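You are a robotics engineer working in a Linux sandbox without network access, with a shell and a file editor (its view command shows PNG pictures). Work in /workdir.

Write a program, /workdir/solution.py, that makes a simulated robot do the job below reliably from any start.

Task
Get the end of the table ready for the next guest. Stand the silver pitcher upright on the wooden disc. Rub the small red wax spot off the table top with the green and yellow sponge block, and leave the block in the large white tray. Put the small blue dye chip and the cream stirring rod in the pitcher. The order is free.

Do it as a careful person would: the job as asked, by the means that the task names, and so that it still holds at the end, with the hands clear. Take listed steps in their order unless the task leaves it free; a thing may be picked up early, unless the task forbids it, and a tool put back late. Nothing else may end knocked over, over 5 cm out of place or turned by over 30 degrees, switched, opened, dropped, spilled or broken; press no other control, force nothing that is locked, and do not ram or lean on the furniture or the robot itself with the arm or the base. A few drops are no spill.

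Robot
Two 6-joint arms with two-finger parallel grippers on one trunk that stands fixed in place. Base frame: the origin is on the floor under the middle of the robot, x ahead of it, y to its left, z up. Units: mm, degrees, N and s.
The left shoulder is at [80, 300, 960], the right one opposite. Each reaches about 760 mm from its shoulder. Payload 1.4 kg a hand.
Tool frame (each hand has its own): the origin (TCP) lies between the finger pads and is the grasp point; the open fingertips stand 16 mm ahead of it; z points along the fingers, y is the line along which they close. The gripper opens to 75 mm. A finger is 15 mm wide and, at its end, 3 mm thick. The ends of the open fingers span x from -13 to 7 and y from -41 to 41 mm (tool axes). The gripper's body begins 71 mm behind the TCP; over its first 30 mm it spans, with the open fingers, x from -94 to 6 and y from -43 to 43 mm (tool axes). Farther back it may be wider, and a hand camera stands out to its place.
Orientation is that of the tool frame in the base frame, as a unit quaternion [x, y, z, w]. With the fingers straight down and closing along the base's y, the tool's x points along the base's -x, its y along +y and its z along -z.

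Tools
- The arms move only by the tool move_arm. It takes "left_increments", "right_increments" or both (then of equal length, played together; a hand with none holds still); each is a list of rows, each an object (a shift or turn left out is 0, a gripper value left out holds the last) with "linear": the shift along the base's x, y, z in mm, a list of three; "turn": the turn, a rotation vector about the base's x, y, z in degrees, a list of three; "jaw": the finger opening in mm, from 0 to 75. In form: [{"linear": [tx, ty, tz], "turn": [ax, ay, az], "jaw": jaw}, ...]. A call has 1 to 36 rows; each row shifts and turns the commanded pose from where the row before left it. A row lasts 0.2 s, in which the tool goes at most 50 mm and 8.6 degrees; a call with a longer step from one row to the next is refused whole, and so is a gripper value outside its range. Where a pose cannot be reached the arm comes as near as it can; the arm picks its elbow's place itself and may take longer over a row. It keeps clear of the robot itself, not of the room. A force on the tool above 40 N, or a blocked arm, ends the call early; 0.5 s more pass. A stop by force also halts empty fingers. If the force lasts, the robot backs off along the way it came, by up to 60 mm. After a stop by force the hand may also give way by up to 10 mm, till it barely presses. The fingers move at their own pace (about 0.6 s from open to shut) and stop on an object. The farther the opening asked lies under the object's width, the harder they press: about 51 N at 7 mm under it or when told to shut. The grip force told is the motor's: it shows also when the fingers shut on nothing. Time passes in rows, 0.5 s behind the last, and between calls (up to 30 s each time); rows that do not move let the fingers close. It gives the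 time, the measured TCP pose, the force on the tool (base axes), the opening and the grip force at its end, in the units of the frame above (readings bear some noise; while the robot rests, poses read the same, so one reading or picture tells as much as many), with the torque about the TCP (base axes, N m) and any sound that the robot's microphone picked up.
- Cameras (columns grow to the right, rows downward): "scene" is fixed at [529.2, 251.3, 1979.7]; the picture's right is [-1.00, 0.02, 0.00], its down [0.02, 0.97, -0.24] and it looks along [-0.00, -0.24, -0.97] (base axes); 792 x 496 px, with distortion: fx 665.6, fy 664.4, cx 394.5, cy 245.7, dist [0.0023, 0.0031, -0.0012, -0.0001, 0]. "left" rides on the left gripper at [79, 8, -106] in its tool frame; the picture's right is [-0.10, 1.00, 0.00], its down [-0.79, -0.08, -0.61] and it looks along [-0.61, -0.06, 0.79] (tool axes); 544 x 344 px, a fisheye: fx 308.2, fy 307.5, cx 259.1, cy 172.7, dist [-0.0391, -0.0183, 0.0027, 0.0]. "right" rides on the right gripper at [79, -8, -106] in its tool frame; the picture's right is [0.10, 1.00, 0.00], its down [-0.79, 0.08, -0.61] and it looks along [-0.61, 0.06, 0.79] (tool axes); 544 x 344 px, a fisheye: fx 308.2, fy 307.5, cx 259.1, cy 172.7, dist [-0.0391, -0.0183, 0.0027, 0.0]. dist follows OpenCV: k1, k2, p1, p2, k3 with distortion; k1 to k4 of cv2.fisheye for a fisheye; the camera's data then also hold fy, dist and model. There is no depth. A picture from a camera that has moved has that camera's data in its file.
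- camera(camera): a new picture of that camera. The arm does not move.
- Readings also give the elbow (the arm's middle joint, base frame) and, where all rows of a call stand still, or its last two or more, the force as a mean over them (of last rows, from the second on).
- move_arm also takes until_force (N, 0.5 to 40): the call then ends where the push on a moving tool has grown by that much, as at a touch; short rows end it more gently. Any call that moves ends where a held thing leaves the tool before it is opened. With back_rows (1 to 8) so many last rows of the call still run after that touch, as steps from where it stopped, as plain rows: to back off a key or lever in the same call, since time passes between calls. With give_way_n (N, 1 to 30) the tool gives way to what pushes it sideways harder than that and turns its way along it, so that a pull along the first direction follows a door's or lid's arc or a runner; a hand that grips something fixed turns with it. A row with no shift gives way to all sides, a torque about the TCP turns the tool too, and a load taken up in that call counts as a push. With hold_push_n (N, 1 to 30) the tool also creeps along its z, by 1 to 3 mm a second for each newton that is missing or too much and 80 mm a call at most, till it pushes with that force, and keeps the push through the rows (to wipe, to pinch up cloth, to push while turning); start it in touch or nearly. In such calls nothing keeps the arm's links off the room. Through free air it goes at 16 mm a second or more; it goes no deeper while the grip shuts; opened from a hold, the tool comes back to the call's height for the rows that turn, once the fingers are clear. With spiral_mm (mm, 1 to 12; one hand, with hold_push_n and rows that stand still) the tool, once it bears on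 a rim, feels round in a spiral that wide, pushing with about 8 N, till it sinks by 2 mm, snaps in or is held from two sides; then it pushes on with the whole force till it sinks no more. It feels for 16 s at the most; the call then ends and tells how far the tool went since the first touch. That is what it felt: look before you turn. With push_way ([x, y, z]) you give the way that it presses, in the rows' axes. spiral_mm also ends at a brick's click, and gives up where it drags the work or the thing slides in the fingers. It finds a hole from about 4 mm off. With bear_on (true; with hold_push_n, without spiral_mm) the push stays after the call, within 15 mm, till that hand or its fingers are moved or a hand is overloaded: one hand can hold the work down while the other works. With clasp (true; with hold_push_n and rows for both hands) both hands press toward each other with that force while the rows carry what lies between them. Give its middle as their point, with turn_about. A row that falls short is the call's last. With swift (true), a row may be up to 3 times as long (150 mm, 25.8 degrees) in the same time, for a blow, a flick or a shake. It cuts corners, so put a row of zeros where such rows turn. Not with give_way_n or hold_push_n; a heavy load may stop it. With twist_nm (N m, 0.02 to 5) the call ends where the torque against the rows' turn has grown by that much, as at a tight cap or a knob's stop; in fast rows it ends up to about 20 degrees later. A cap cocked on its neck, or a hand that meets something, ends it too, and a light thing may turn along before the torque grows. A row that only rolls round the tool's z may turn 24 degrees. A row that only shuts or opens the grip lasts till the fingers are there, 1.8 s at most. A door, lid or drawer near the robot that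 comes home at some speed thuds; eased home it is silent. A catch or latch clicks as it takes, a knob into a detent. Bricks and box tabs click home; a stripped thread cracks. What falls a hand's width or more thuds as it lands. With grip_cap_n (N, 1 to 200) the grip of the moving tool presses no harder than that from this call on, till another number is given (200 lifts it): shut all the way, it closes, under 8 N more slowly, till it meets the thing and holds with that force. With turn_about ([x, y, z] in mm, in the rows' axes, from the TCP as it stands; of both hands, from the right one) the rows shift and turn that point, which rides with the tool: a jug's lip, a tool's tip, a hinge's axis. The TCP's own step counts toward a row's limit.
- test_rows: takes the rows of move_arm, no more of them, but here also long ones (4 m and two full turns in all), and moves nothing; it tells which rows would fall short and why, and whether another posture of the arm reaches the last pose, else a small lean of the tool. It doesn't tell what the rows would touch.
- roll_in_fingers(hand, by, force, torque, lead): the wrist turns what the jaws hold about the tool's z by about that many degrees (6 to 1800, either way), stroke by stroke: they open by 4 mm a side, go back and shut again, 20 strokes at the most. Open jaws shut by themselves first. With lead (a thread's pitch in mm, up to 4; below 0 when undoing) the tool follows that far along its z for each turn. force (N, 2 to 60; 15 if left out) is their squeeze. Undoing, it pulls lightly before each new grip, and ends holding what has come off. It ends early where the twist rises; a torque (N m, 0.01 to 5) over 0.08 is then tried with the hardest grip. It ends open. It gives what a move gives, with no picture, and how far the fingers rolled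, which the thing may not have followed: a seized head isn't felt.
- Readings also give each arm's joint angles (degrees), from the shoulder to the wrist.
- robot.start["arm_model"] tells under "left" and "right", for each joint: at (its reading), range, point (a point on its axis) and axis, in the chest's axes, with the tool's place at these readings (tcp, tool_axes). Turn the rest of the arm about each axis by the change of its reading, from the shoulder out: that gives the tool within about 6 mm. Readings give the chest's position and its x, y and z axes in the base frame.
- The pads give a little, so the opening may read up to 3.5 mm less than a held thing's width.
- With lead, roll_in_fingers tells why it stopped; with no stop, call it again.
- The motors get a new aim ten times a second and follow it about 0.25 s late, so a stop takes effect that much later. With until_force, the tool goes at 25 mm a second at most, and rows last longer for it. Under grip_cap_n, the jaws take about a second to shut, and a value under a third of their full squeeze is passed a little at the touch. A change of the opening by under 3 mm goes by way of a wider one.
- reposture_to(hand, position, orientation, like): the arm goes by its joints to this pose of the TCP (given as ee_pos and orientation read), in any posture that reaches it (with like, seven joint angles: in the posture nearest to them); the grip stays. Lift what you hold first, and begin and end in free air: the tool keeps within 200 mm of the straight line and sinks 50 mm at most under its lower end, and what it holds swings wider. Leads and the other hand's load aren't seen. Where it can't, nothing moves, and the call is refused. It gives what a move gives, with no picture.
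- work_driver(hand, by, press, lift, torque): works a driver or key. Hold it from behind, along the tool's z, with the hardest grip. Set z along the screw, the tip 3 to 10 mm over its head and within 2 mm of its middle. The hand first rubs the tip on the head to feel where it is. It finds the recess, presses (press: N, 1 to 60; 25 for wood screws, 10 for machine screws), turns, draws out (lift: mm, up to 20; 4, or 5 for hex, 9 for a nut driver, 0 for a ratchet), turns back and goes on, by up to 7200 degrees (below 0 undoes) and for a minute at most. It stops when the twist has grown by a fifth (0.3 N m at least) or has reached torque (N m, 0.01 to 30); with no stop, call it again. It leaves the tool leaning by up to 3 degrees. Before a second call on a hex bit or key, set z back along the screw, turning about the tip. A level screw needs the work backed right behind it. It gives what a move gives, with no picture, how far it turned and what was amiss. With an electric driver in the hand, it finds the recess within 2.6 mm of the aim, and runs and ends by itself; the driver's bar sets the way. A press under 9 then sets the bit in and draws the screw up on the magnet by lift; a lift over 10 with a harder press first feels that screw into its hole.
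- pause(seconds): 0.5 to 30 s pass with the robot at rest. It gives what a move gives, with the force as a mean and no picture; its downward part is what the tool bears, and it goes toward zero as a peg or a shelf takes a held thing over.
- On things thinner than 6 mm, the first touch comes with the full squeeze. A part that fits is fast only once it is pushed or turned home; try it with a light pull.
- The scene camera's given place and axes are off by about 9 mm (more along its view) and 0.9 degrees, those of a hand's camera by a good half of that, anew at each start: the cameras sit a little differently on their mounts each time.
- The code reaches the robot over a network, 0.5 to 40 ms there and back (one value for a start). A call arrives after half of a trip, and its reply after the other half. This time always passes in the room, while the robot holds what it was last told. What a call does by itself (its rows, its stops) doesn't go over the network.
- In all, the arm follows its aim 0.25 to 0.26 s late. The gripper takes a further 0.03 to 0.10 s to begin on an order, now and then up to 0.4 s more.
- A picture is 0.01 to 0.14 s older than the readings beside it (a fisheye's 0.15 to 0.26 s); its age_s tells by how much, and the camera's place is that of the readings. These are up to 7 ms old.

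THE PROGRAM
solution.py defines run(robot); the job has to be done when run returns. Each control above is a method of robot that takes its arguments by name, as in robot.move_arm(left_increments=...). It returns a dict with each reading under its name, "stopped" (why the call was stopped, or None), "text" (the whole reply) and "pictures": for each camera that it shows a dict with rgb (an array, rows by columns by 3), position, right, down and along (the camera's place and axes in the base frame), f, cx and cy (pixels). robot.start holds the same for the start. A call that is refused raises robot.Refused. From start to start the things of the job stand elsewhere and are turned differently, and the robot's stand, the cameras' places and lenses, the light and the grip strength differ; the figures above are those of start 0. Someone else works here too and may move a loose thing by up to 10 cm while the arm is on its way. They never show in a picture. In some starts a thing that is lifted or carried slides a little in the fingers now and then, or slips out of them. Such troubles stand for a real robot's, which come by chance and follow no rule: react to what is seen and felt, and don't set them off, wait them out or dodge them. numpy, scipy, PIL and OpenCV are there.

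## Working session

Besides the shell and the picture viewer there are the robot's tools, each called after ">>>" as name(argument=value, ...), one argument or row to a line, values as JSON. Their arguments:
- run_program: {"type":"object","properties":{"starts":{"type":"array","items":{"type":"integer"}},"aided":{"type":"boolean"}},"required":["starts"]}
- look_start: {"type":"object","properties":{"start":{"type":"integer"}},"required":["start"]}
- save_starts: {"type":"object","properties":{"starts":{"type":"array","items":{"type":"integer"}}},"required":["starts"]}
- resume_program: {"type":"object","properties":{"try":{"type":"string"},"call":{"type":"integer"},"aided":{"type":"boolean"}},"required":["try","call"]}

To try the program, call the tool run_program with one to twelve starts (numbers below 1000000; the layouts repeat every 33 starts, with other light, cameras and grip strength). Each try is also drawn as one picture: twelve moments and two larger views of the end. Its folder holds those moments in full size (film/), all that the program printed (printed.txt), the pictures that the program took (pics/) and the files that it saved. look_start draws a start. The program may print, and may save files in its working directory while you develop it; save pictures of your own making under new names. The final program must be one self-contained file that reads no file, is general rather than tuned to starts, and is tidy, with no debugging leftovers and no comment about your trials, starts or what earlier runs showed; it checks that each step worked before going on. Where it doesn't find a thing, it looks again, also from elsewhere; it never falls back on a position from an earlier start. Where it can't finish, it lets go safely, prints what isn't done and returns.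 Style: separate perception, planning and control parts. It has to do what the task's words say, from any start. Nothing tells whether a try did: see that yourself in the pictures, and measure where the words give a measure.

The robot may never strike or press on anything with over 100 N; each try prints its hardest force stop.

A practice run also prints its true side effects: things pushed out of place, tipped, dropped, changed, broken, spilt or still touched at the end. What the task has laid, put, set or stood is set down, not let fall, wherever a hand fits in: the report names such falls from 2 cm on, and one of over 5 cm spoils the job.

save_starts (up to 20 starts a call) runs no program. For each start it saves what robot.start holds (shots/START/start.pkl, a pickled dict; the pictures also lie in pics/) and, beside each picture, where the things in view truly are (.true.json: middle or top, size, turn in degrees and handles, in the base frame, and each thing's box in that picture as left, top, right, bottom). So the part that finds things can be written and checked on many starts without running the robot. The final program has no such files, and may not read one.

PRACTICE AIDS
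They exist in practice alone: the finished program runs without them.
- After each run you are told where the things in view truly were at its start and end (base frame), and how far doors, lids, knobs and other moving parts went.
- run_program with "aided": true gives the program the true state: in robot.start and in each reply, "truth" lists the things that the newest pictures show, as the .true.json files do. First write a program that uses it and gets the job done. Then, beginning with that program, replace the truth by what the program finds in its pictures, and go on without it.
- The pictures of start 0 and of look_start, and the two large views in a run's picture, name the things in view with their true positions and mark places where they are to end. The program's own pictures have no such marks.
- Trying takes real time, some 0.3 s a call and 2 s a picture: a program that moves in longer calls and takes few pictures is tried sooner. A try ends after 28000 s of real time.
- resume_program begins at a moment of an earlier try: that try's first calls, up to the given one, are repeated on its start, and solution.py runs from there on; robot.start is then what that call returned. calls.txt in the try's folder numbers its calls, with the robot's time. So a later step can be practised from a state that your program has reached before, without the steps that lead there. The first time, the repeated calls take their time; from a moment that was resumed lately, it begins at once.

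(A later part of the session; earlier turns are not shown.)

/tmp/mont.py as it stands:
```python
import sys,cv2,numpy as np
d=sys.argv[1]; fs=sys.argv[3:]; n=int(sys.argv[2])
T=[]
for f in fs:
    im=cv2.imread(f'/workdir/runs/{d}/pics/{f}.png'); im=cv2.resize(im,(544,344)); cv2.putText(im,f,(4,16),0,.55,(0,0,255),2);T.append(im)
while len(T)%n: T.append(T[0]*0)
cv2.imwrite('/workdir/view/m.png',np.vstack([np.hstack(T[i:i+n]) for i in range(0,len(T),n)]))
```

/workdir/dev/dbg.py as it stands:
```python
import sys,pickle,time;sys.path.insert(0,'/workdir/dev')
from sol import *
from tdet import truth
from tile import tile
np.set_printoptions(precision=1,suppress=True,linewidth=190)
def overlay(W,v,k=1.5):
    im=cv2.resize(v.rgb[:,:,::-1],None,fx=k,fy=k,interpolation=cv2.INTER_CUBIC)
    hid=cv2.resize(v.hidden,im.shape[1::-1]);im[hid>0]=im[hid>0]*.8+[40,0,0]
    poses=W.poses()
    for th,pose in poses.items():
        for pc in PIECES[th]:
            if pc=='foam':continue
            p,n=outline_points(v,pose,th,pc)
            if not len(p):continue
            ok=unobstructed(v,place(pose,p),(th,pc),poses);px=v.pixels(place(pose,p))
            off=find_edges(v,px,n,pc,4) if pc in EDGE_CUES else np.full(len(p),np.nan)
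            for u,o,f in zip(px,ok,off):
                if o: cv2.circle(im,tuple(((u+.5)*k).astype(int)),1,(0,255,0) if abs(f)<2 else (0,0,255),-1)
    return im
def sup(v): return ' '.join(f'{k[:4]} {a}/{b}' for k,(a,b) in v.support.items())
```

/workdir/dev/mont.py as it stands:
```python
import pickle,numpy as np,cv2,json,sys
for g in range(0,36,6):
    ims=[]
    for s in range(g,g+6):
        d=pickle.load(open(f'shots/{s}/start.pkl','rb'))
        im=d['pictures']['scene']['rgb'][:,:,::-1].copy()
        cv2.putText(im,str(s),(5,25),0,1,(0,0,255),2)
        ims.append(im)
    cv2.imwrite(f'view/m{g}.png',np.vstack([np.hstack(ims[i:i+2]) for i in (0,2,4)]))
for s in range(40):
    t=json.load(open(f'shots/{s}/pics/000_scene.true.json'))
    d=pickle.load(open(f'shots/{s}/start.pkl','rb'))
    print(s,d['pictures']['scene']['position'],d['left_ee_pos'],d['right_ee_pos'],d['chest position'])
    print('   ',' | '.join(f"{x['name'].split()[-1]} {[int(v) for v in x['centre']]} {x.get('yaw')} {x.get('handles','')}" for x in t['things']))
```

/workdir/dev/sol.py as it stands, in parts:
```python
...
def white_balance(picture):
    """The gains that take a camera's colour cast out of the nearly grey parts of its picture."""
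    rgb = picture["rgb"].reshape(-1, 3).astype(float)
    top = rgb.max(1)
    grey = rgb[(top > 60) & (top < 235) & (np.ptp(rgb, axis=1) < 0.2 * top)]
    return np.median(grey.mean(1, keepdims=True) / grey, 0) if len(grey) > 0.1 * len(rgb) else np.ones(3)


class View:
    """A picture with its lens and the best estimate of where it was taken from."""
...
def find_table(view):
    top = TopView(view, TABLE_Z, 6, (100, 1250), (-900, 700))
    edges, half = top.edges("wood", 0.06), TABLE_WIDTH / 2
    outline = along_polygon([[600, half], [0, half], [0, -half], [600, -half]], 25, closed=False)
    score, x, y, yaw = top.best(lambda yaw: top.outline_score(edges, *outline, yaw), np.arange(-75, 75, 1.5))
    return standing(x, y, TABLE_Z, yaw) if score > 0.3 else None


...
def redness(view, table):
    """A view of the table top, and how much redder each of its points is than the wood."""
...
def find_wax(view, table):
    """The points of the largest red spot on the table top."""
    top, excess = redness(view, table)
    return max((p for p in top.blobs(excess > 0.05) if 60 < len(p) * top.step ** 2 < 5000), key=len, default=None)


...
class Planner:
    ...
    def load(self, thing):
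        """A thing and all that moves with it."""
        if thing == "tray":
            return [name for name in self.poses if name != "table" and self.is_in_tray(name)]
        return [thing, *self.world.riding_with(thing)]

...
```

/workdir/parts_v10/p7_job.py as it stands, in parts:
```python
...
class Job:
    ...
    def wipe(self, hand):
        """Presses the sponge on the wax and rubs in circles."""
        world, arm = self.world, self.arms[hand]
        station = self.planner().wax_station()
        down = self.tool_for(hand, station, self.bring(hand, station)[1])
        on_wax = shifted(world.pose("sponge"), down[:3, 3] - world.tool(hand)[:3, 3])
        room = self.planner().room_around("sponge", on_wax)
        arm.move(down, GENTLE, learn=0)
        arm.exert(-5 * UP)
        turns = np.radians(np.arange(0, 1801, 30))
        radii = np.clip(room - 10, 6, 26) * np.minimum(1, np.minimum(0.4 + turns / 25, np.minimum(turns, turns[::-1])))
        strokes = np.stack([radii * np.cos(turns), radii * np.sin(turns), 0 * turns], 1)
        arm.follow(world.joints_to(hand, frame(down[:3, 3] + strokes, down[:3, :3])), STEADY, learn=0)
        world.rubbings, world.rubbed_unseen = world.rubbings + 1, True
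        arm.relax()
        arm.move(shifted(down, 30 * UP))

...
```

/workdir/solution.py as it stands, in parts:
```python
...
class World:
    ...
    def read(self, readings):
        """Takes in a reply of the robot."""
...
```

View /workdir/view/s.png

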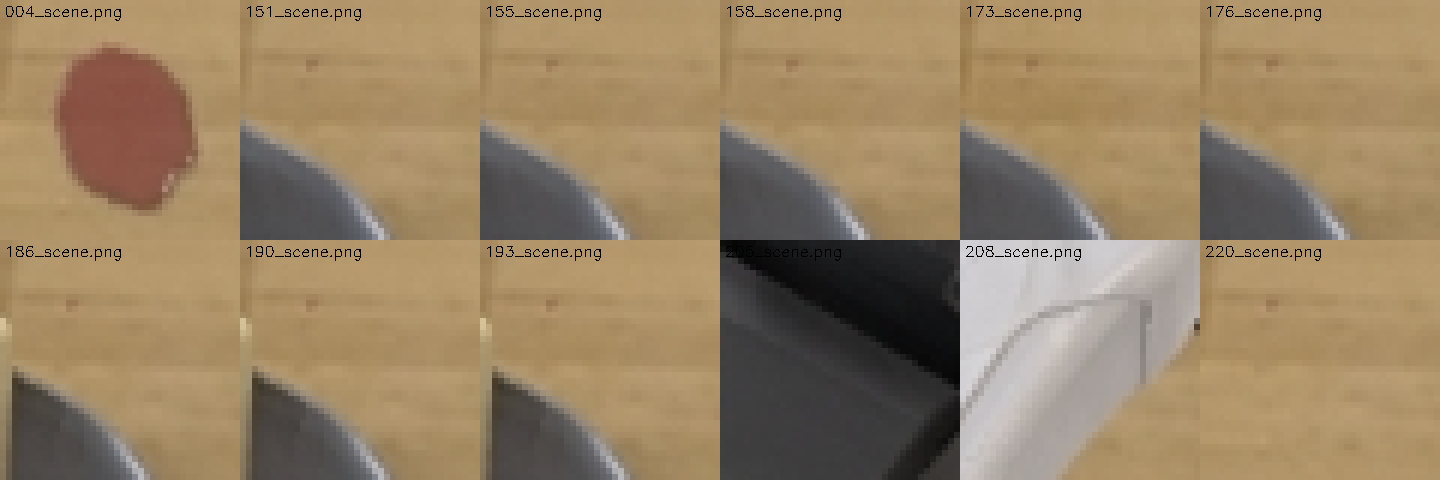

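View /workdir/view/m.png

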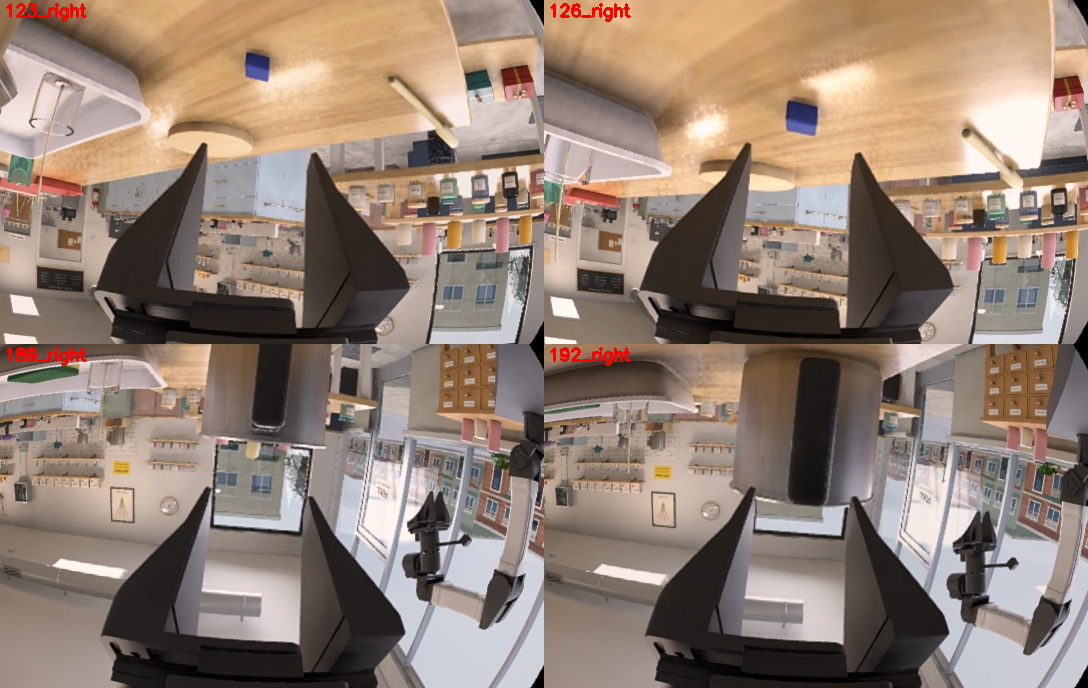

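```bash
cd /workdir; cat dev/sol.py | head -20; grep -n "def cue" -A32 solution.py | head -90; grep -n "^CUES\|^def cues\|^def colour" -A22 solution.py | head -60; grep -n "MOST_RUBBINGS\|WAX_RADIUS" solution.py; nproc
```

```text
"""Gets the end of the table ready for the next guest.

The wax spot is rubbed off with the sponge, the sponge is left in the tray, the dye chip and the
stirring rod go into the pitcher, and the pitcher is stood on the wooden disc.

Parts: geometry, perception, planning, control, and the job itself.  Units are mm, degrees and N.
"""
import copy
import itertools
from collections import Counter, namedtuple
from contextlib import contextmanager

import cv2
import numpy as np
from scipy.spatial import ConvexHull
from scipy.spatial.transform import Rotation

# ======================================================================================
# Geometry: frames, the arms and the shapes of the things
# ======================================================================================
385:    def cue(self, name):
386-        return self.view.sample(self.view.cues[name], self.pixels)
387-
388-    def edges(self, name, contrast, either_way=False):
389-        """For each outward direction, how surely a cue falls off that way (0 to 1)."""
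390-        image = cv2.GaussianBlur(self.cue(name), (0, 0), max(0.6, 2.0 / self.step))
391-        gx, gy = np.gradient(image * (8.0 / self.step))
392-        size = np.hypot(gx, gy) + 1e-9
393-        strength = np.minimum(size / contrast, 1) * self.seen
394-        maps = []
395-        for angle in np.arange(self.DIRECTIONS) * 2 * np.pi / self.DIRECTIONS:
396-            cosine = -(gx * np.float32(np.cos(angle)) + gy * np.float32(np.sin(angle))) / size
397-            cosine = np.square(np.square(cosine if either_way else np.maximum(cosine, 0)))
398-            maps.append(cv2.dilate(strength * np.square(cosine), np.ones((2, 2), np.uint8)))
399-        return maps
400-
401-    def outline_score(self, edges, outline, normals, yaw):
402-        """For each position, the mean edge response along an outline laid there."""
403-        axes = turn(2, yaw)[:2, :2]
404-        offsets = np.rint(outline @ axes.T / self.step).astype(int)
405-        bins = np.rint(heading(normals @ axes.T) * self.DIRECTIONS / 360).astype(int) % self.DIRECTIONS
406-        rows, columns = self.seen.shape
407-        total = np.zeros((rows, columns), np.float32)
408-        for (i, j), k in zip(offsets, bins):
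409-            if abs(i) < rows and abs(j) < columns:
410-                total[max(0, -i):rows - max(0, i), max(0, -j):columns - max(0, j)] += \
411-                    edges[k][max(0, i):rows + min(0, i), max(0, j):columns + min(0, j)]
412-        return total / len(outline)
413-
414-    def best(self, score_at, yaws):
415-        """The highest of the score maps for some yaws: (score, x, y, yaw)."""
416-        found = []
417-        for yaw in yaws:
286:def colour_cues(rgb):
287-    """Per-pixel measures, each of which is higher on some thing than around it."""
288-    r, g, b = (rgb[..., i].astype(np.float32) for i in range(3))
289-    total = r + g + b + 60
290-    warm, red, light = (r - b) / total, (r - g) / total, np.log(r + g + 80)
291-    return {"wood": warm, "red": red, "yellow": warm - red, "light": light, "dark": -0.3 * light,
292-            "pale": 0.15 * np.log(b + 40) - 0.7 * warm,
293-            "green": (g - np.maximum(r, b)) / total,
294-            "blue": (b - np.maximum(r, g)) / total,
295-            "cream": 0.06 * light - red}
296-
297-
298-def white_balance(picture):
299-    """The gains that take a camera's colour cast out of the nearly grey parts of its picture."""
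300-    rgb = picture["rgb"].reshape(-1, 3).astype(float)
301-    top = rgb.max(1)
302-    grey = rgb[(top > 60) & (top < 235) & (np.ptp(rgb, axis=1) < 0.2 * top)]
303-    return np.median(grey.mean(1, keepdims=True) / grey, 0) if len(grey) > 0.1 * len(rgb) else np.ones(3)
304-
305-
306-class View:
307-    """A picture with its lens and the best estimate of where it was taken from."""
308-
--
536:def coloured_patch(view, table, z, cue, level, areas, step=2.0):
537-    """The patch over the table that best shows a colour and has a fitting area."""
538-    top = TopView(view, z, step, *window(table))
539-    patches = [p for p in top.blobs((top.cue(cue) > level) & over_table(table, top.points, -35))
540-               if areas[0] < len(p) * step ** 2 < areas[1]]
541-    return max(patches, key=lambda p: view.sample(view.cues[cue], view.pixels(p)).mean() * len(p) ** 0.25,
542-               default=None)
543-
544-
545-def find_sponge(view, table, support_z):
546-    patch = coloured_patch(view, table, TABLE_Z + SPONGE_HEIGHT - 2, "green", 0.07, (3500, 8000))
547-    if patch is None:
548-        return None
549-    (x, y), (a, b), yaw = cv2.minAreaRect(patch[:, :2].astype(np.float32))
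550-    return standing(x, y, support_z(patch.mean(0)), yaw if a > b else yaw + 90)
551-
552-
553-def find_chip(view, table, support_z):
554-    patch = coloured_patch(view, table, TABLE_Z + CHIP_HEIGHT - 4, "blue", 0.1, (120, 900), 1.5)
555-    if patch is None:
556-        return None
557-    middle = patch.mean(0)
558-    return standing(middle[0], middle[1], support_z(middle), long_axis(patch))
231:WAX_RADIUS = 25.0
1412:        return box_distance(section, 0, (DISC_RADIUS, DISC_HEIGHT) if thing == "disc" else (WAX_RADIUS, 1))
1448:          "chip": 20, "rod": 92, "wax": WAX_RADIUS}
2233:MOST_FAILURES, MOST_RUBBINGS, MOST_SLIDES, MOST_DRAGS = 6, 5, 6, 4
2270:        due = world.has_wax() and not world.rubbed_unseen and world.rubbings < MOST_RUBBINGS
2
```

```bash
cd /workdir; cat > /tmp/speck2.py <<'E'
import sys,glob,json,numpy as np,cv2
sys.path.insert(0,'/workdir/dev')
from sol import *
from multiprocessing import Pool
def pic(f):
    j=json.load(open(f[:-4]+'.json'));j['rgb']=cv2.imread(f)[:,:,::-1].copy();return j
def one(d):
    fs=sorted(glob.glob(d+'/pics/*_scene.png'));a,b=pic(fs[1]),pic(fs[-1])
    wb=white_balance(a)
    v=View(a,wb);v.pose=v.given;t=find_table(v);w=find_wax(v,t)
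    if w is None: return d+' none'
    top0,e0=redness(v,t)
    v2=View(b,wb);v2.pose=v2.given
    top,e=redness(v2,t)
    loc=e-cv2.blur(e,(31,31))
    r=np.linalg.norm(top.points-w.mean(0),axis=-1)
    R=np.linalg.norm(w-w.mean(0),axis=1).max()
    m=r<R+3
    ring=(r>R+5)&(r<R+20)
    return f"{d.split('/')[-1]} area {len(w)*2.25:.0f} R {R:.0f} wax {np.median(e0[r<8]):.3f} in max {loc[m].max():.4f} sd {loc[m].std():.4f} n>.02 {(loc[m]>.02).sum()} n>.012 {(loc[m]>.012).sum()} ring max {loc[ring].max():.4f}"
ds=sum([sorted(glob.glob(f'/workdir/runs/{n}_start*')) for n in sys.argv[1:]],[])
with Pool(4) as p:
    for s in p.map(one,ds): print(s)
E
time python3 /tmp/speck2.py 033 042 043 045
```

```text
033_start50000 area 1400 R 25 wax 0.078 in max 0.0049 sd 0.0015 n>.02 0 n>.012 0 ring max 0.0035
033_start50001 area 1379 R 26 wax 0.078 in max 0.0039 sd 0.0013 n>.02 0 n>.012 0 ring max 0.0031
033_start50002 area 1361 R 25 wax 0.079 in max 0.0031 sd 0.0013 n>.02 0 n>.012 0 ring max 0.0030
033_start50003 area 1314 R 24 wax 0.080 in max 0.0035 sd 0.0013 n>.02 0 n>.012 0 ring max 0.0031
033_start50004 area 1278 R 24 wax 0.079 in max 0.0044 sd 0.0016 n>.02 0 n>.012 0 ring max 0.0041
033_start50005 area 1343 R 25 wax 0.081 in max 0.0053 sd 0.0018 n>.02 0 n>.012 0 ring max 0.0032
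033_start50006 area 1186 R 23 wax 0.083 in max 0.0026 sd 0.0012 n>.02 0 n>.012 0 ring max 0.0029
033_start50007 area 1159 R 22 wax 0.079 in max 0.0037 sd 0.0012 n>.02 0 n>.012 0 ring max 0.0026
033_start50008 area 1316 R 25 wax 0.079 in max 0.0035 sd 0.0012 n>.02 0 n>.012 0 ring max 0.0023
033_start50009 area 1325 R 24 wax 0.080 in max 0.0030 sd 0.0010 n>.02 0 n>.012 0 ring max 0.0030
033_start50010 area 1274 R 26 wax 0.072 in max 0.0034 sd 0.0014 n>.02 0 n>.012 0 ring max 0.0025
033_start50011 area 1388 R 26 wax 0.079 in max 0.0043 sd 0.0015 n>.02 0 n>.012 0 ring max 0.0043
042_start52000 area 1199 R 23 wax 0.079 in max 0.0045 sd 0.0013 n>.02 0 n>.012 0 ring max 0.0016
042_start52001 area 1361 R 24 wax 0.081 in max 0.0038 sd 0.0015 n>.02 0 n>.012 0 ring max 0.0036
042_start52002 area 1192 R 23 wax 0.080 in max 0.0029 sd 0.0012 n>.02 0 n>.012 0 ring max 0.0023
042_start52003 area 1366 R 26 wax 0.078 in max 0.0049 sd 0.0014 n>.02 0 n>.012 0 ring max 0.0026
042_start52004 area 1217 R 24 wax 0.076 in max 0.0040 sd 0.0014 n>.02 0 n>.012 0 ring max 0.0028
042_start52005 area 1303 R 24 wax 0.077 in max 0.0046 sd 0.0012 n>.02 0 n>.012 0 ring max 0.0028
042_start52006 area 1188 R 23 wax 0.078 in max 0.0035 sd 0.0014 n>.02 0 n>.012 0 ring max 0.0027
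042_start52007 area 1269 R 25 wax 0.078 in max 0.0038 sd 0.0014 n>.02 0 n>.012 0 ring max 0.0025
042_start52008 area 1361 R 25 wax 0.078 in max 0.0039 sd 0.0014 n>.02 0 n>.012 0 ring max 0.0036
042_start52009 area 1456 R 27 wax 0.077 in max 0.0031 sd 0.0012 n>.02 0 n>.012 0 ring max 0.0027
042_start52010 area 1184 R 23 wax 0.080 in max 0.0031 sd 0.0012 n>.02 0 n>.012 0 ring max 0.0018
042_start52011 area 1310 R 25 wax 0.077 in max 0.0037 sd 0.0014 n>.02 0 n>.012 0 ring max 0.0033
043_start52012 area 1386 R 25 wax 0.078 in max 0.0039 sd 0.0013 n>.02 0 n>.012 0 ring max 0.0027
043_start52013 area 1238 R 23 wax 0.081 in max 0.0032 sd 0.0010 n>.02 0 n>.012 0 ring max 0.0026
043_start52014 area 1408 R 25 wax 0.080 in max 0.0038 sd 0.0013 n>.02 0 n>.012 0 ring max 0.0034
043_start52015 area 1235 R 24 wax 0.078 in max 0.0035 sd 0.0013 n>.02 0 n>.012 0 ring max 0.0026
043_start52016 area 1226 R 23 wax 0.080 in max 0.0033 sd 0.0012 n>.02 0 n>.012 0 ring max 0.0040
043_start52017 area 1359 R 25 wax 0.079 in max 0.0040 sd 0.0014 n>.02 0 n>.012 0 ring max 0.0024
043_start52018 area 1258 R 24 wax 0.078 in max 0.0043 sd 0.0016 n>.02 0 n>.012 0 ring max 0.0022
043_start52019 area 1364 R 25 wax 0.076 in max 0.0036 sd 0.0013 n>.02 0 n>.012 0 ring max 0.0036
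043_start52020 area 1285 R 24 wax 0.078 in max 0.0042 sd 0.0014 n>.02 0 n>.012 0 ring max 0.0036
043_start52021 area 1408 R 26 wax 0.080 in max 0.0031 sd 0.0013 n>.02 0 n>.012 0 ring max 0.0028
043_start52022 area 1269 R 26 wax 0.072 in max 0.0030 sd 0.0011 n>.02 0 n>.012 0 ring max 0.0038
043_start52023 area 1336 R 26 wax 0.074 in max 0.0040 sd 0.0014 n>.02 0 n>.012 0 ring max 0.0030
045_start52014 area 1408 R 25 wax 0.080 in max 0.0037 sd 0.0013 n>.02 0 n>.012 0 ring max 0.0044
045_start52024 area 1492 R 27 wax 0.076 in max 0.0050 sd 0.0015 n>.02 0 n>.012 0 ring max 0.0031
045_start52025 area 1289 R 25 wax 0.078 in max 0.0041 sd 0.0015 n>.02 0 n>.012 0 ring max 0.0024
045_start52026 area 1368 R 26 wax 0.077 in max 0.0032 sd 0.0011 n>.02 0 n>.012 0 ring max 0.0023
045_start52027 area 1294 R 24 wax 0.078 in max 0.0036 sd 0.0013 n>.02 0 n>.012 0 ring max 0.0023
045_start52028 area 1377 R 25 wax 0.077 in max 0.0076 sd 0.0015 n>.02 0 n>.012 0 ring max 0.0028
045_start52029 area 1395 R 25 wax 0.078 in max 0.0040 sd 0.0013 n>.02 0 n>.012 0 ring max 0.0031
045_start52030 area 1372 R 25 wax 0.082 in max 0.0042 sd 0.0014 n>.02 0 n>.012 0 ring max 0.0024
045_start52031 area 1379 R 25 wax 0.077 in max 0.0047 sd 0.0014 n>.02 0 n>.012 0 ring max 0.0031
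045_start52032 area 1316 R 24 wax 0.080 in max 0.0032 sd 0.0012 n>.02 0 n>.012 0 ring max 0.0023
045_start52047 area 1296 R 24 wax 0.073 in max 0.0032 sd 0.0011 n>.02 0 n>.012 0 ring max 0.0022
045_start52049 area 1325 R 24 wax 0.078 in max 0.0032 sd 0.0013 n>.02 0 n>.012 0 ring max 0.0030
real	0m19.175s
user	0m30.371s
sys	0m3.879s
```

```bash
cd /workdir; sed -n 36,52p runs/045_start52028/calls.txt; cat dev/wrapper.py | head -120; cat dev/build.py; ls parts dev; grep -n "def follow" -A60 solution.py; grep -n "STEADY\|GENTLE =" solution.py | head
```

```text
36 77.8 s move_arm
37 79.5 s move_arm
38 81.0 s move_arm
39 86.0 s move_arm
40 86.0 s camera
41 86.2 s camera
42 90.1 s move_arm
43 90.1 s camera
44 90.4 s camera
45 92.0 s move_arm
46 94.3 s move_arm
47 96.1 s move_arm
48 97.4 s move_arm
49 99.1 s move_arm
50 101.7 s move_arm
51 105.1 s move_arm
52 105.1 s camera
import sys
sys.path.insert(0,'/workdir/dev')
from rec import run
import glob,sys
src=''.join(open(f).read() for f in sorted(glob.glob('/workdir/parts/p*.py')))
open('/workdir/dev/sol.py','w').write(src)
if len(sys.argv)>1: open('/workdir/solution.py','w').write(src)
dev:
__pycache__
a.py
ana.py
ana2.py
b.py
b2.py
b3.py
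b4.py
b5.py
b6.py
b7.py
both.sh
build.py
c1.py
c2.py
c3.py
crop.py
crops.py
d.py
d2.py
dbg.py
drv.py
e1.py
ed.py
errm.py
exp_rows.py
fake.py
final_v10.py
final_v8.py
final_v9.py
fing.py
fing2.py
fl.sh
fs.py
gaps.py
geo0.py
hp.py
jl.py
kin.py
kin0.py
lg.py
lint.py
lrod.py
map.py
map2.py
map3.py
map4.py
map5.py
mont.py
off.py
oor.py
ortho.py
ov.py
ovs.py
peek.py
prof.py
q.py
r1.py
r2.py
rec.py
resume.py
rode.py
rodp.py
rodst.py
rodv.py
sag.py
sag2.py
sag3.py
sag4.py
selfmap.pkl
shape.py
sol.py
sol_old.py
st2.py
starts.py
sunk.py
t1.py
t2.py
t_agree.py
t_chip.py
t_disc.py
t_first.py
t_lean.py
t_load.py
t_mount.py
t_mv.py
t_plan.py
t_slide.py
t_str.py
t_sup.py
t_tab.py
t_track.py
t_vis.py
t_wax.py
tab.pkl
tdet.py
tile.py
top.py
waxv.py
waxview.py
wrapper.py
x1.py
x2.py
xp.py

parts:
p0_base.py
p1_see.py
p2_fit.py
p3_world.py
p4_space.py
p5_plan.py
p6_arms.py
p7_job.py
2475:    def follow(self, postures, pace, learn=0.4):
2476-        """Moves through postures and comes to rest; a share of the error that is left goes into the trim.
2477-
2478-        A new load is first taken up on the spot."""
2479-        aims, paced = [], self.paced(postures, pace)
2480-        if gap_between(self.aim, self.aim_for(self.wanted))[0] > 28:
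2481-            self.send(self.easing_off())
2482-        for joints in paced:
2483-            self.lead = np.clip(self.lead + 4 * (joints - self.wanted), -STICTION, STICTION)
2484-            self.wanted = joints
2485-            aims.append(self.aim_for(joints))
2486-        self.send(aims)
2487-        error = learn * (self.wanted - self.world.joints[self.hand])
2488-        if self.load_trim is None:
2489-            self.trim = np.clip(self.trim + error, -2, 2)
2490-        else:
2491-            self.load_trim = np.clip(self.load_trim + error, -4, 4)
2492-        self.wanted = self.world.joints[self.hand]
2493-
2494-    def line_to(self, target):
2495-        """The postures on a straight move of the tool."""
2496-        tool = self.world.tool(self.hand)
2497-        joints = self.world.joints_to(self.hand, np.vstack([tool[None], steps_between(tool, target, (10, 2.5))]))
2498-        return joints[1:] + np.nan_to_num(self.world.joints[self.hand] - joints[0])
2499-
2500-    def move(self, target, pace=STEADY, within=None, learn=0.4):
2501-        """Moves the tool in a straight line, and then corrects its place till it is within so many mm."""
2502-        self.follow(self.line_to(target), pace, learn)
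2503-        for _ in range(3 if within else 0):
2504-            shift, angle = gap_between(self.world.tool(self.hand), target)
2505-            if shift < within and angle < 1.2:
2506-                break
2507-            self.follow(self.line_to(target), GENTLE, learn=0.6)
2508-
2509-    def arrive(self, target, within):
2510-        """Moves the tool gently to a place that it must not miss."""
2511-        self.move(target, GENTLE, within)
2512-        if gap_between(self.world.tool(self.hand), target)[0] > within + 8:
2513-            raise Trouble(f"the {self.hand} hand does not get to its place")
2514-
2515-    def travel(self, goal, short=0.0):
2516-        """Goes by a free way to a posture, or stops so many mm short of it.
2517-
2518-        Where it comes to rest in free air tells anew what it is aimed at."""
2519-        world, hand = self.world, self.hand
2520-        space = Space(world, hand, without=world.riding_with(hand))
2521-        route = None if np.isnan(goal).any() else space.route(self.wanted, goal)
2522-        if route is None:
2523-            raise Trouble(f"the {hand} arm has no free way")
2524-        beyond = np.flatnonzero(gap_between(tool_pose(hand, route), tool_pose(hand, goal))[0] >= short)
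2525-        if len(beyond):
2526-            pace = QUICK if world.held(hand) is None else STEADY
2527-            self.follow(route[:beyond[-1] + 1], pace, learn=0.4 * self.aim_is_sure)
2528-            if not self.aim_is_sure:
2529-                self.aim, self.aim_is_sure = self.aim_for(self.wanted), self.load_trim is None
2530-
2531-    def exert(self, force, lever=(0, 0, 0)):
2532-        """From now on the tool pushes with a force, which acts at a point of its frame."""
2533-        self.force, self.lever, self.load_trim = np.array(force, float), np.array(lever, float), np.zeros(6)
2534-
2535-    def easing_off(self):
2385:LONGEST, QUICK, STEADY, GENTLE = (45.0, 8.0), (32.0, 7.0), (16.0, 4.0), (7.0, 2.0)
2500:    def move(self, target, pace=STEADY, within=None, learn=0.4):
2526:            pace = QUICK if world.held(hand) is None else STEADY
2864:        arm.follow(world.joints_to(hand, frame(down[:3, 3] + strokes, down[:3, :3])), STEADY, learn=0)
```

```bash
cd /workdir; sed -n 26,40p runs/045_start52028/calls.txt; echo; sed -n 24,40p runs/045_start52030/calls.txt; sed -n 2440,2475p solution.py; sed -n 1838,1856p solution.py; sed -n 2052,2064p solution.py; cat dev/rec.py | head -80
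```

```text
26 48.3 s move_arm
27 49.6 s move_arm
28 54.0 s move_arm
29 55.7 s move_arm
30 63.3 s move_arm
31 63.3 s camera
32 63.5 s camera
33 65.1 s move_arm
34 67.3 s move_arm
35 75.0 s move_arm
36 77.8 s move_arm
37 79.5 s move_arm
38 81.0 s move_arm
39 86.0 s move_arm
40 86.0 s camera

24 44.6 s move_arm
25 48.5 s move_arm
26 51.0 s move_arm
27 55.4 s move_arm
28 55.4 s camera
29 55.6 s camera
30 57.2 s move_arm
31 59.1 s move_arm
32 66.9 s move_arm
33 69.8 s move_arm
34 71.1 s move_arm
35 72.6 s move_arm
36 77.7 s move_arm
37 77.7 s camera
38 78.0 s camera
39 79.6 s move_arm
40 81.1 s move_arm
            trails = gap_between(aim, holding_still)[0] < 25 and np.linalg.norm(self.world.force(self.hand)) < 8
            if not (trails and "blocked" in reply["stopped"]):
                raise Trouble(f"the {self.hand} arm was stopped: {reply['stopped']}")
        elif "out of reach" in reply["text"]:
            self.aim, self.aim_is_sure = holding_still, False
            raise Trouble(f"the {self.hand} arm cannot go that way")
        else:
            self.aim = aim

    def has_lost_its_load(self):
        load = self.world.held(self.hand)
        return load is not None and self.world.opening(self.hand) < HOLDS[load].widths[0]

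    def aim_for(self, joints):
        """The pose that the tool must be told for the joints to stand at some readings."""
        tool, points, axes = arm_chain(self.hand, joints)
        torque = (np.cross(place(tool, self.lever[None]) - points, self.force / 1000) * axes).sum(-1)
        aimed = joints + self.lead + self.trim + torque / STIFFNESS + (0 if self.load_trim is None else self.load_trim)
        lowest = np.maximum(JOINT_LOW, [-180, -180, STRAIGHT_ELBOW + 6, -180, -180, -180])
        return tool_pose(self.hand, np.clip(aimed, lowest, JOINT_HIGH))

    def paced(self, postures, pace):
        """A posture for each row of a move through some postures, easing in and out."""
        corners = np.vstack([self.wanted, postures])
        if np.isnan(corners).any():
            raise Trouble(f"a pose is out of the {self.hand} arm's reach")
        dense = np.vstack([corners[:1]] + [np.linspace(a, b, int(np.abs(b - a).max() * 3) + 2)[1:]
                                           for a, b in zip(corners, corners[1:])])
        poses = tool_pose(self.hand, dense)
        shift, angle = gap_between(poses[:-1], poses[1:])
        spent = np.append(0, np.cumsum(np.maximum(shift / pace[0], angle / pace[1]) + 1e-9))
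        count = int(spent[-1] + 1.8)
        steps = np.minimum(np.minimum(np.arange(1, count + 1), np.arange(count, 0, -1)) / 2, 1)
        return np.stack([np.interp(np.cumsum(steps) * spent[-1] / steps.sum(), spent, column) for column in dense.T], 1)

    def follow(self, postures, pace, learn=0.4):
    def load(self, thing):
        """A thing and all that moves with it."""
        if thing == "tray":
            return [name for name in self.poses if name != "table" and self.is_in_tray(name)]
        return [thing, *self.world.riding_with(thing)]

    def room_around(self, thing, poses, *without):
        """How far a thing would be from the others at some poses; only the sponge may come on the wax."""
        space = self.space(None, "table", *self.load(thing), *without)
        if thing != "sponge" and self.world.has_wax():
            space.poses["wax"] = self.poses["table"] @ frame(self.world.wax.mean(0))
        return space.body_gaps(poses, BODIES[thing])

    def nearer_hand(self, thing):
        return min(SIDE, key=lambda hand: flat_distance(self.poses[thing], frame(arm_base(hand))))

    # ---- what speaks against poses of the tool

    def reach_cost(self, hand, *tools):
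        return Station("tray", np.vstack([goals] * len(TIPS)),
                       np.vstack([raised(goals, TRAY_HEIGHT + 10, tip, toward) for tip in TIPS]),
                       np.concatenate([costs + cost for cost in TIPS.values()]))

    def wax_station(self):
        """The sponge on the wax, with room to rub."""
        x, y, _ = self.world.wax.mean(0)
        goals = grid([x], [y], 0, range(0, 360, 10))
        room = self.room_around("sponge", self.poses["table"] @ goals)
        return from_above("table", goals, 30, 2 * strain(room, 12, FAR))

    def table_station(self, thing):
        """Free places on the table, off the way that the tray has to go back, and leaving the wax in sight."""
from dbg import *
import copy,traceback,glob,os
class Rec:
    """dev wrapper: records calls"""
    def __init__(s,r): s.r=r;s.start=r.start;s.Refused=r.Refused;s.log=[];s.job=None;s.truth=None;s.n=0;s.pic=None
    def move_arm(s,**k):
        rep=s.r.move_arm(**k);s.n+=1;h='left' if 'left_increments' in k else 'right';a=s.job.arms[h]
        s.log.append(dict(n=s.n,h=h,rows=len(k[h+'_increments']),first=k[h+'_increments'][0],last=k[h+'_increments'][-1]=={},aim=a.aim.copy(),wanted=a.wanted.copy(),lead=a.lead.copy(),trim=a.trim.copy(),lt=None if a.load_trim is None else a.load_trim.copy(),force=a.force.copy(),lever=a.lever.copy(),held=s.job.world.held(h),rep={x:v for x,v in rep.items() if x not in('pictures','truth')}))
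        extra=[l for l in rep['text'].split('\n') if l and ('out of reach' in l or not l.startswith(('clock','left','right','chest','stops so far','stopped in')))]
        if extra or rep['stopped']: s.job.say(f'   #{s.n} NOTE',rep['stopped'],' / '.join(extra)[:200])
        return rep
    def camera(s,**k):
        rep=s.r.camera(**k);s.n+=1;s.truth=rep.get('truth');s.pic=rep['pictures'][k['camera']];return rep
    def __getattr__(s,n): return getattr(s.r,n)
CAP=850
KEY=dict(pitcher='pitcher',disc='lid',tray='tray',chip='chip',rod='rod',sponge='sponge',jar='jar')
MID=dict(pitcher=(27.5,0,56),disc=(0,0,7),tray=(0,0,20),chip=(0,0,6),rod=(0,0,7),sponge=(0,0,16),jar=(0,0,25))
def errs(R,W,names=None):
    o=[]
    for th in names or KEY:
        for t in R.truth or []:
            if KEY[th] in t['name'] and th in W.anchors and not (th=='chip' and W.holders.get(th)=='pitcher'):
                e=place(W.pose(th),np.array([MID[th]],float))[0]-t['centre'];o.append(f"{th[:3]}({e[0]:.0f},{e[1]:.0f},{e[2]:.0f})"+(f"tilt {tilt_of(W.pose(th)):.0f}/{t.get('tilt')}" if th in W.holders and th in('pitcher','sponge') else ''))
    return ' '.join(o)
def d(t): 
    return f"{t.thing}>{'DRAG>'*t.dragged}{'wax>'*(len(t.stations)>1)}{t.stations[-1].base} {t.cost:.1f}"+(f" {t.hand[0]}/{lean_of(t.grip):.0f}"+(f'+{t.tip}' if t.tip else '')+('H' if t.thing=='pitcher' and np.hypot(*t.grip[:2,3])>85 else '') if t.hand else '')
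class DJob(Job):
    def __init__(s,robot):
        R=Rec(robot);R.job=s;super().__init__(R);s.k=0;s.hist=[];s.brief=[];s.last={};s.free=set()
    def say(s,*a):
        t=' '.join(map(str,a));print(t);s.brief.append(t)
    def view(s,c):
        v=super().view(c);s.k+=1;W=copy.copy(s.world);W.readings={k:x for k,x in W.readings.items() if k not in('pictures','truth')}
        pickle.dump((W,c,s.robot.pic,s.robot.truth),open(f'w{s.k:03d}.pkl','wb'))
        for t in s.robot.truth or []:
            n=t['name'];p=np.array(t['centre'])
            if n in s.last and np.linalg.norm(p-s.last[n])>4 and n not in s.free and not any(KEY.get(x,x) in n for x in s.moving): s.say(f'   !! {n} moved',s.last[n],'->',p,f'before look {s.k}')
            s.last[n]=p;s.free.discard(n)
        for n in s.last:
            if any(KEY.get(x,x) in n for x in list(s.moving)+[k for k,h in s.world.holders.items() if h=='pitcher']): s.free.add(n)
        return v
    moving=()
    def look(s,c):
        v=super().look(c);W=s.world;cv2.imwrite(f'o{s.k:03d}_{c}.jpg',overlay(W,v));print(f'  {s.k} #{s.robot.n} t{W.readings["clock"]:.0f}',c,sup(v),'|',errs(s.robot,W))
        for th,h in W.holders.items():
            if h in SIDE: print('     held',th,W.opening(h),W.readings[h+'_finger_force'],W.belief.get(th))
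        return v
    def attempt(s,t):
        if s.world.readings['clock']>CAP: raise Trouble('time cap')
        s.say(f'STEP #{s.robot.n} t{s.world.readings["clock"]:.0f}',d(t));s.load=s.planner().load(t.thing);s.moving=[];super().attempt(t);W=s.world
        s.say('   after:',errs(s.robot,W),'inside',W.seen_inside,'wax',None if W.wax is None else len(W.wax),'offdisc %.0f'%flat_distance(W.pose('pitcher'),W.pose('disc')) if t.stations[-1].base=='disc' and 'pitcher' in W.anchors else '')
    def approach(s,t):
        super().approach(t);s.moving=s.load+(['wick'] if t.thing=='tray' else []);tgt=s.world.pose(t.thing)@t.grip;print('     grip err',(inverse(tgt)@s.world.tool(t.hand))[:3,3],'%.1f'%gap_between(tgt,s.world.tool(t.hand))[1],'force',s.world.force(t.hand))
    def notice_moves(s,h,t):
        r=super().notice_moves(h,t)
        if r[0] or r[1]: s.say('   NOTICED',t,r,'look',s.k,errs(s.robot,s.world))
        return r
    def recover(s,h):
        s.say('   RECOVER',f'#{s.robot.n}',sys.exc_info()[1]);super().recover(h)
def run(robot):
    import sol,builtins
    J=DJob(robot);sol.Job=lambda r:J;out=open('full.txt','w',buffering=1);real=sys.stdout;sys.stdout=out
    try: sol.run(robot)
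    except Exception: J.say(traceback.format_exc()[-700:])
    finally:
        sys.stdout=real;out.close();pickle.dump(J.robot.log,open('log.pkl','wb'))
        print('\n'.join(l for l in J.brief if not l.startswith('   after')));print(open('full.txt').read().split('\n')[-2], 't=%.0f'%J.world.readings['clock'],'cpu %.0f'%time.process_time())
```

```bash
cd /workdir; python3 - <<'E'
p='/workdir/parts/p7_job.py';s=open(p).read()
old="""        turns = np.radians(np.arange(0, 1801, 30))
        radii = np.clip(room - 10, 6, 26) * np.minimum(1, np.minimum(0.4 + turns / 25, np.minimum(turns, turns[::-1])))
"""
new="""        turns = np.radians(np.arange(0, 3601, 30))
        from_ends = np.minimum(turns, turns[::-1])
        radii = np.clip(room - 10, 6, 26) * np.minimum(1, np.minimum(from_ends, 0.4 + from_ends / 25))
"""
assert old in s
s=s.replace(old,new).replace('"""Presses the sponge on the wax and rubs in circles."""','"""Presses the sponge on the wax and rubs in circles that widen and narrow again."""')
open(p,'w').write(s)
E
python3 dev/build.py x; diff solution.py dev/final_v10.py; python3 dev/lint.py; cp solution.py dev/final_v11.py
python3 /tmp/mont.py 045_start52030 3 125_left 128_left 136_left 142_left 154_left 216_scene; cp view/m.png view/m1.png
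python3 /tmp/mont.py 045_start52032 3 137_left 140_left 154_left 160_left 173_left 243_scene
```

```text
2853c2853
<         """Presses the sponge on the wax and rubs in circles that widen and narrow again."""
---
>         """Presses the sponge on the wax and rubs in circles."""
2861,2863c2861,2862
<         turns = np.radians(np.arange(0, 3601, 30))
<         from_ends = np.minimum(turns, turns[::-1])
<         radii = np.clip(room - 10, 6, 26) * np.minimum(1, np.minimum(from_ends, 0.4 + from_ends / 25))
---
>         turns = np.radians(np.arange(0, 1801, 30))
>         radii = np.clip(room - 10, 6, 26) * np.minimum(1, np.minimum(0.4 + turns / 25, np.minimum(turns, turns[::-1])))
unused []
dups set()
attrs never read set()
```

View /workdir/view/m1.png

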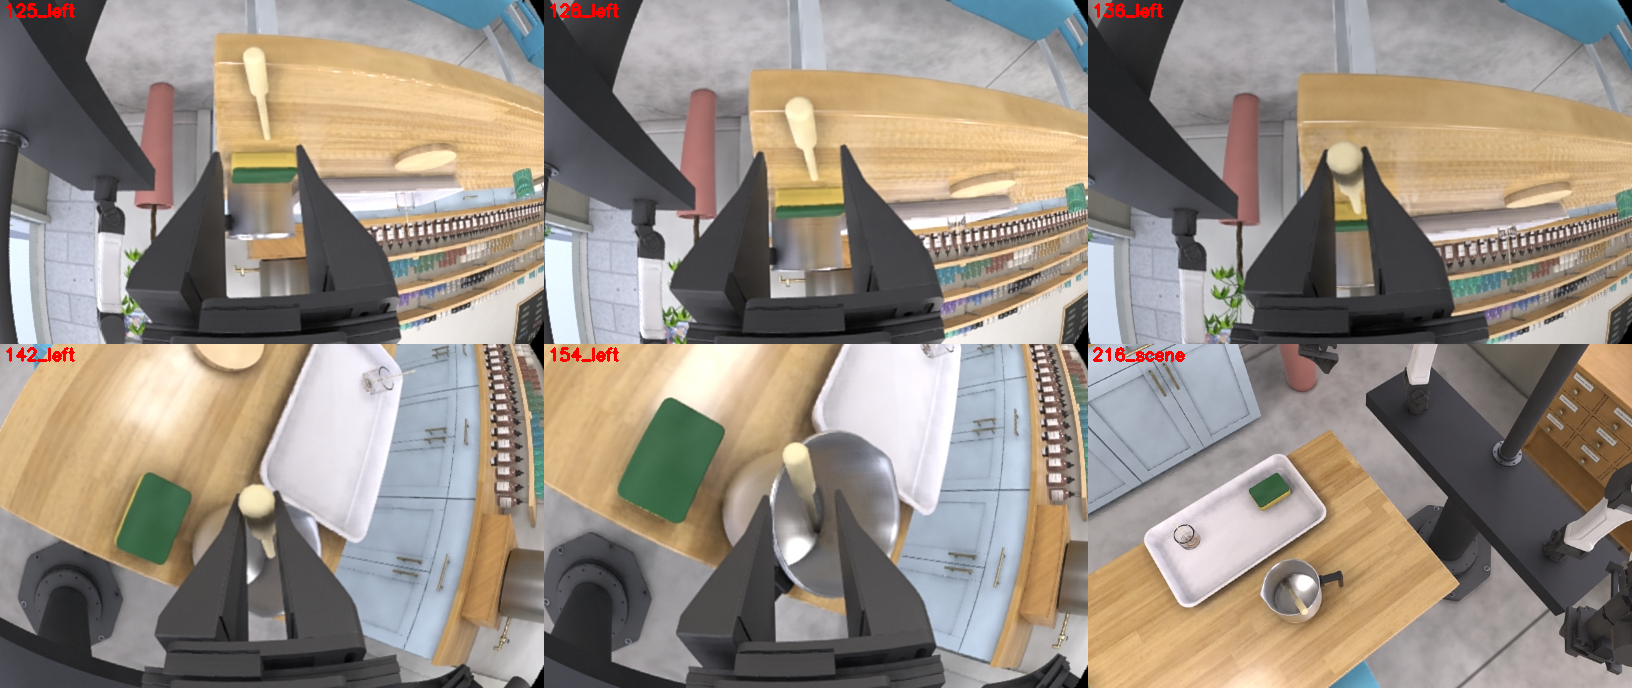

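View /workdir/view/m.png

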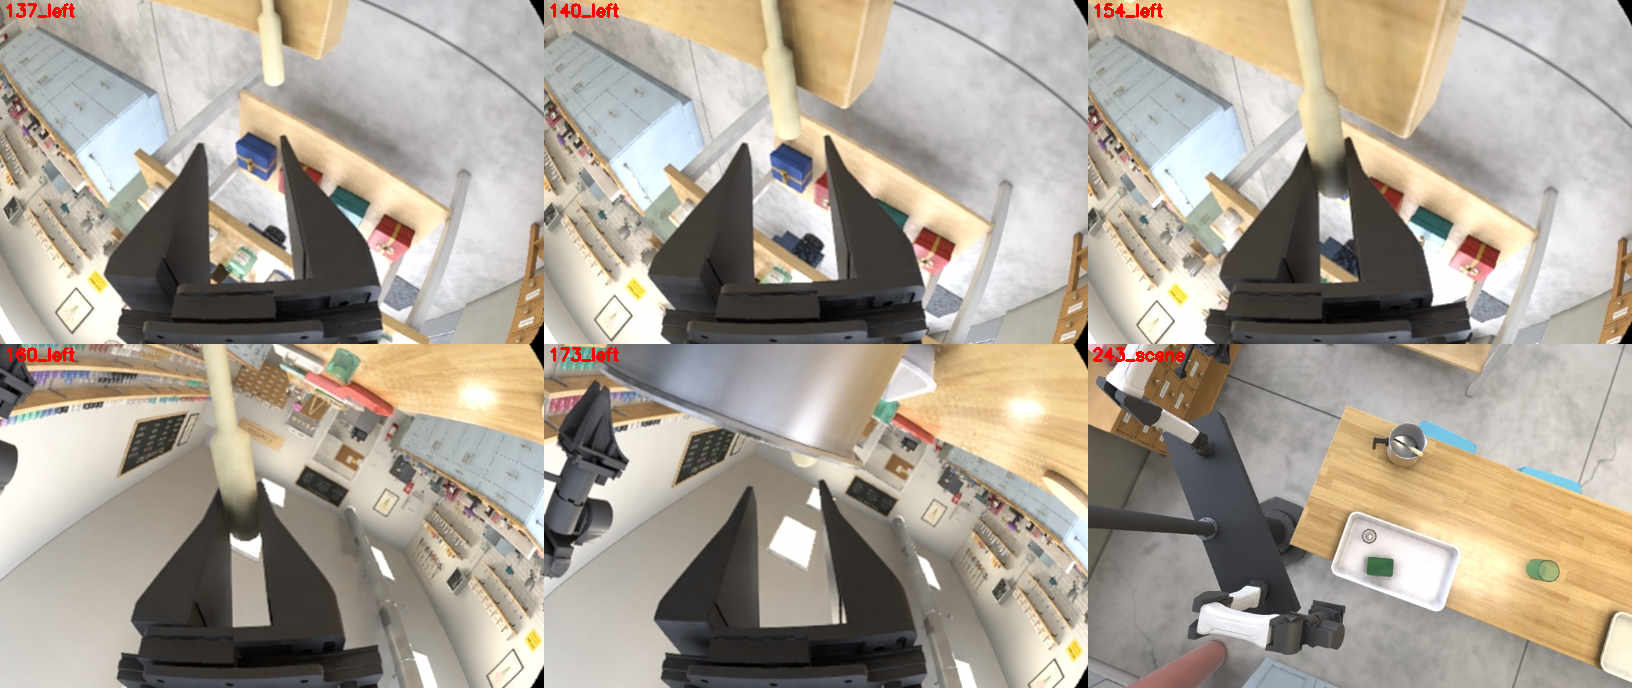

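```bash
cd /workdir; python3 /tmp/mont.py 045_start52030 3 111_right 120_right 122_scene; cp view/m.png view/m1.png
python3 /tmp/mont.py 045_start52032 3 123_right 132_right 134_scene; python3 -c "
import cv2,numpy as np
cv2.imwrite('/workdir/view/m.png',np.vstack([cv2.imread('/workdir/view/m1.png'),cv2.imread('/workdir/view/m.png')]))"; python3 -c "print([(s,s%33) for s in list(range(52024,52033))+[52014,52047,52049]]);print([(s,s%33) for s in range(53000,53033)])"
```

```text
[(52024, 16), (52025, 17), (52026, 18), (52027, 19), (52028, 20), (52029, 21), (52030, 22), (52031, 23), (52032, 24), (52014, 6), (52047, 6), (52049, 8)]
[(53000, 2), (53001, 3), (53002, 4), (53003, 5), (53004, 6), (53005, 7), (53006, 8), (53007, 9), (53008, 10), (53009, 11), (53010, 12), (53011, 13), (53012, 14), (53013, 15), (53014, 16), (53015, 17), (53016, 18), (53017, 19), (53018, 20), (53019, 21), (53020, 22), (53021, 23), (53022, 24), (53023, 25), (53024, 26), (53025, 27), (53026, 28), (53027, 29), (53028, 30), (53029, 31), (53030, 32), (53031, 0), (53032, 1)]
```

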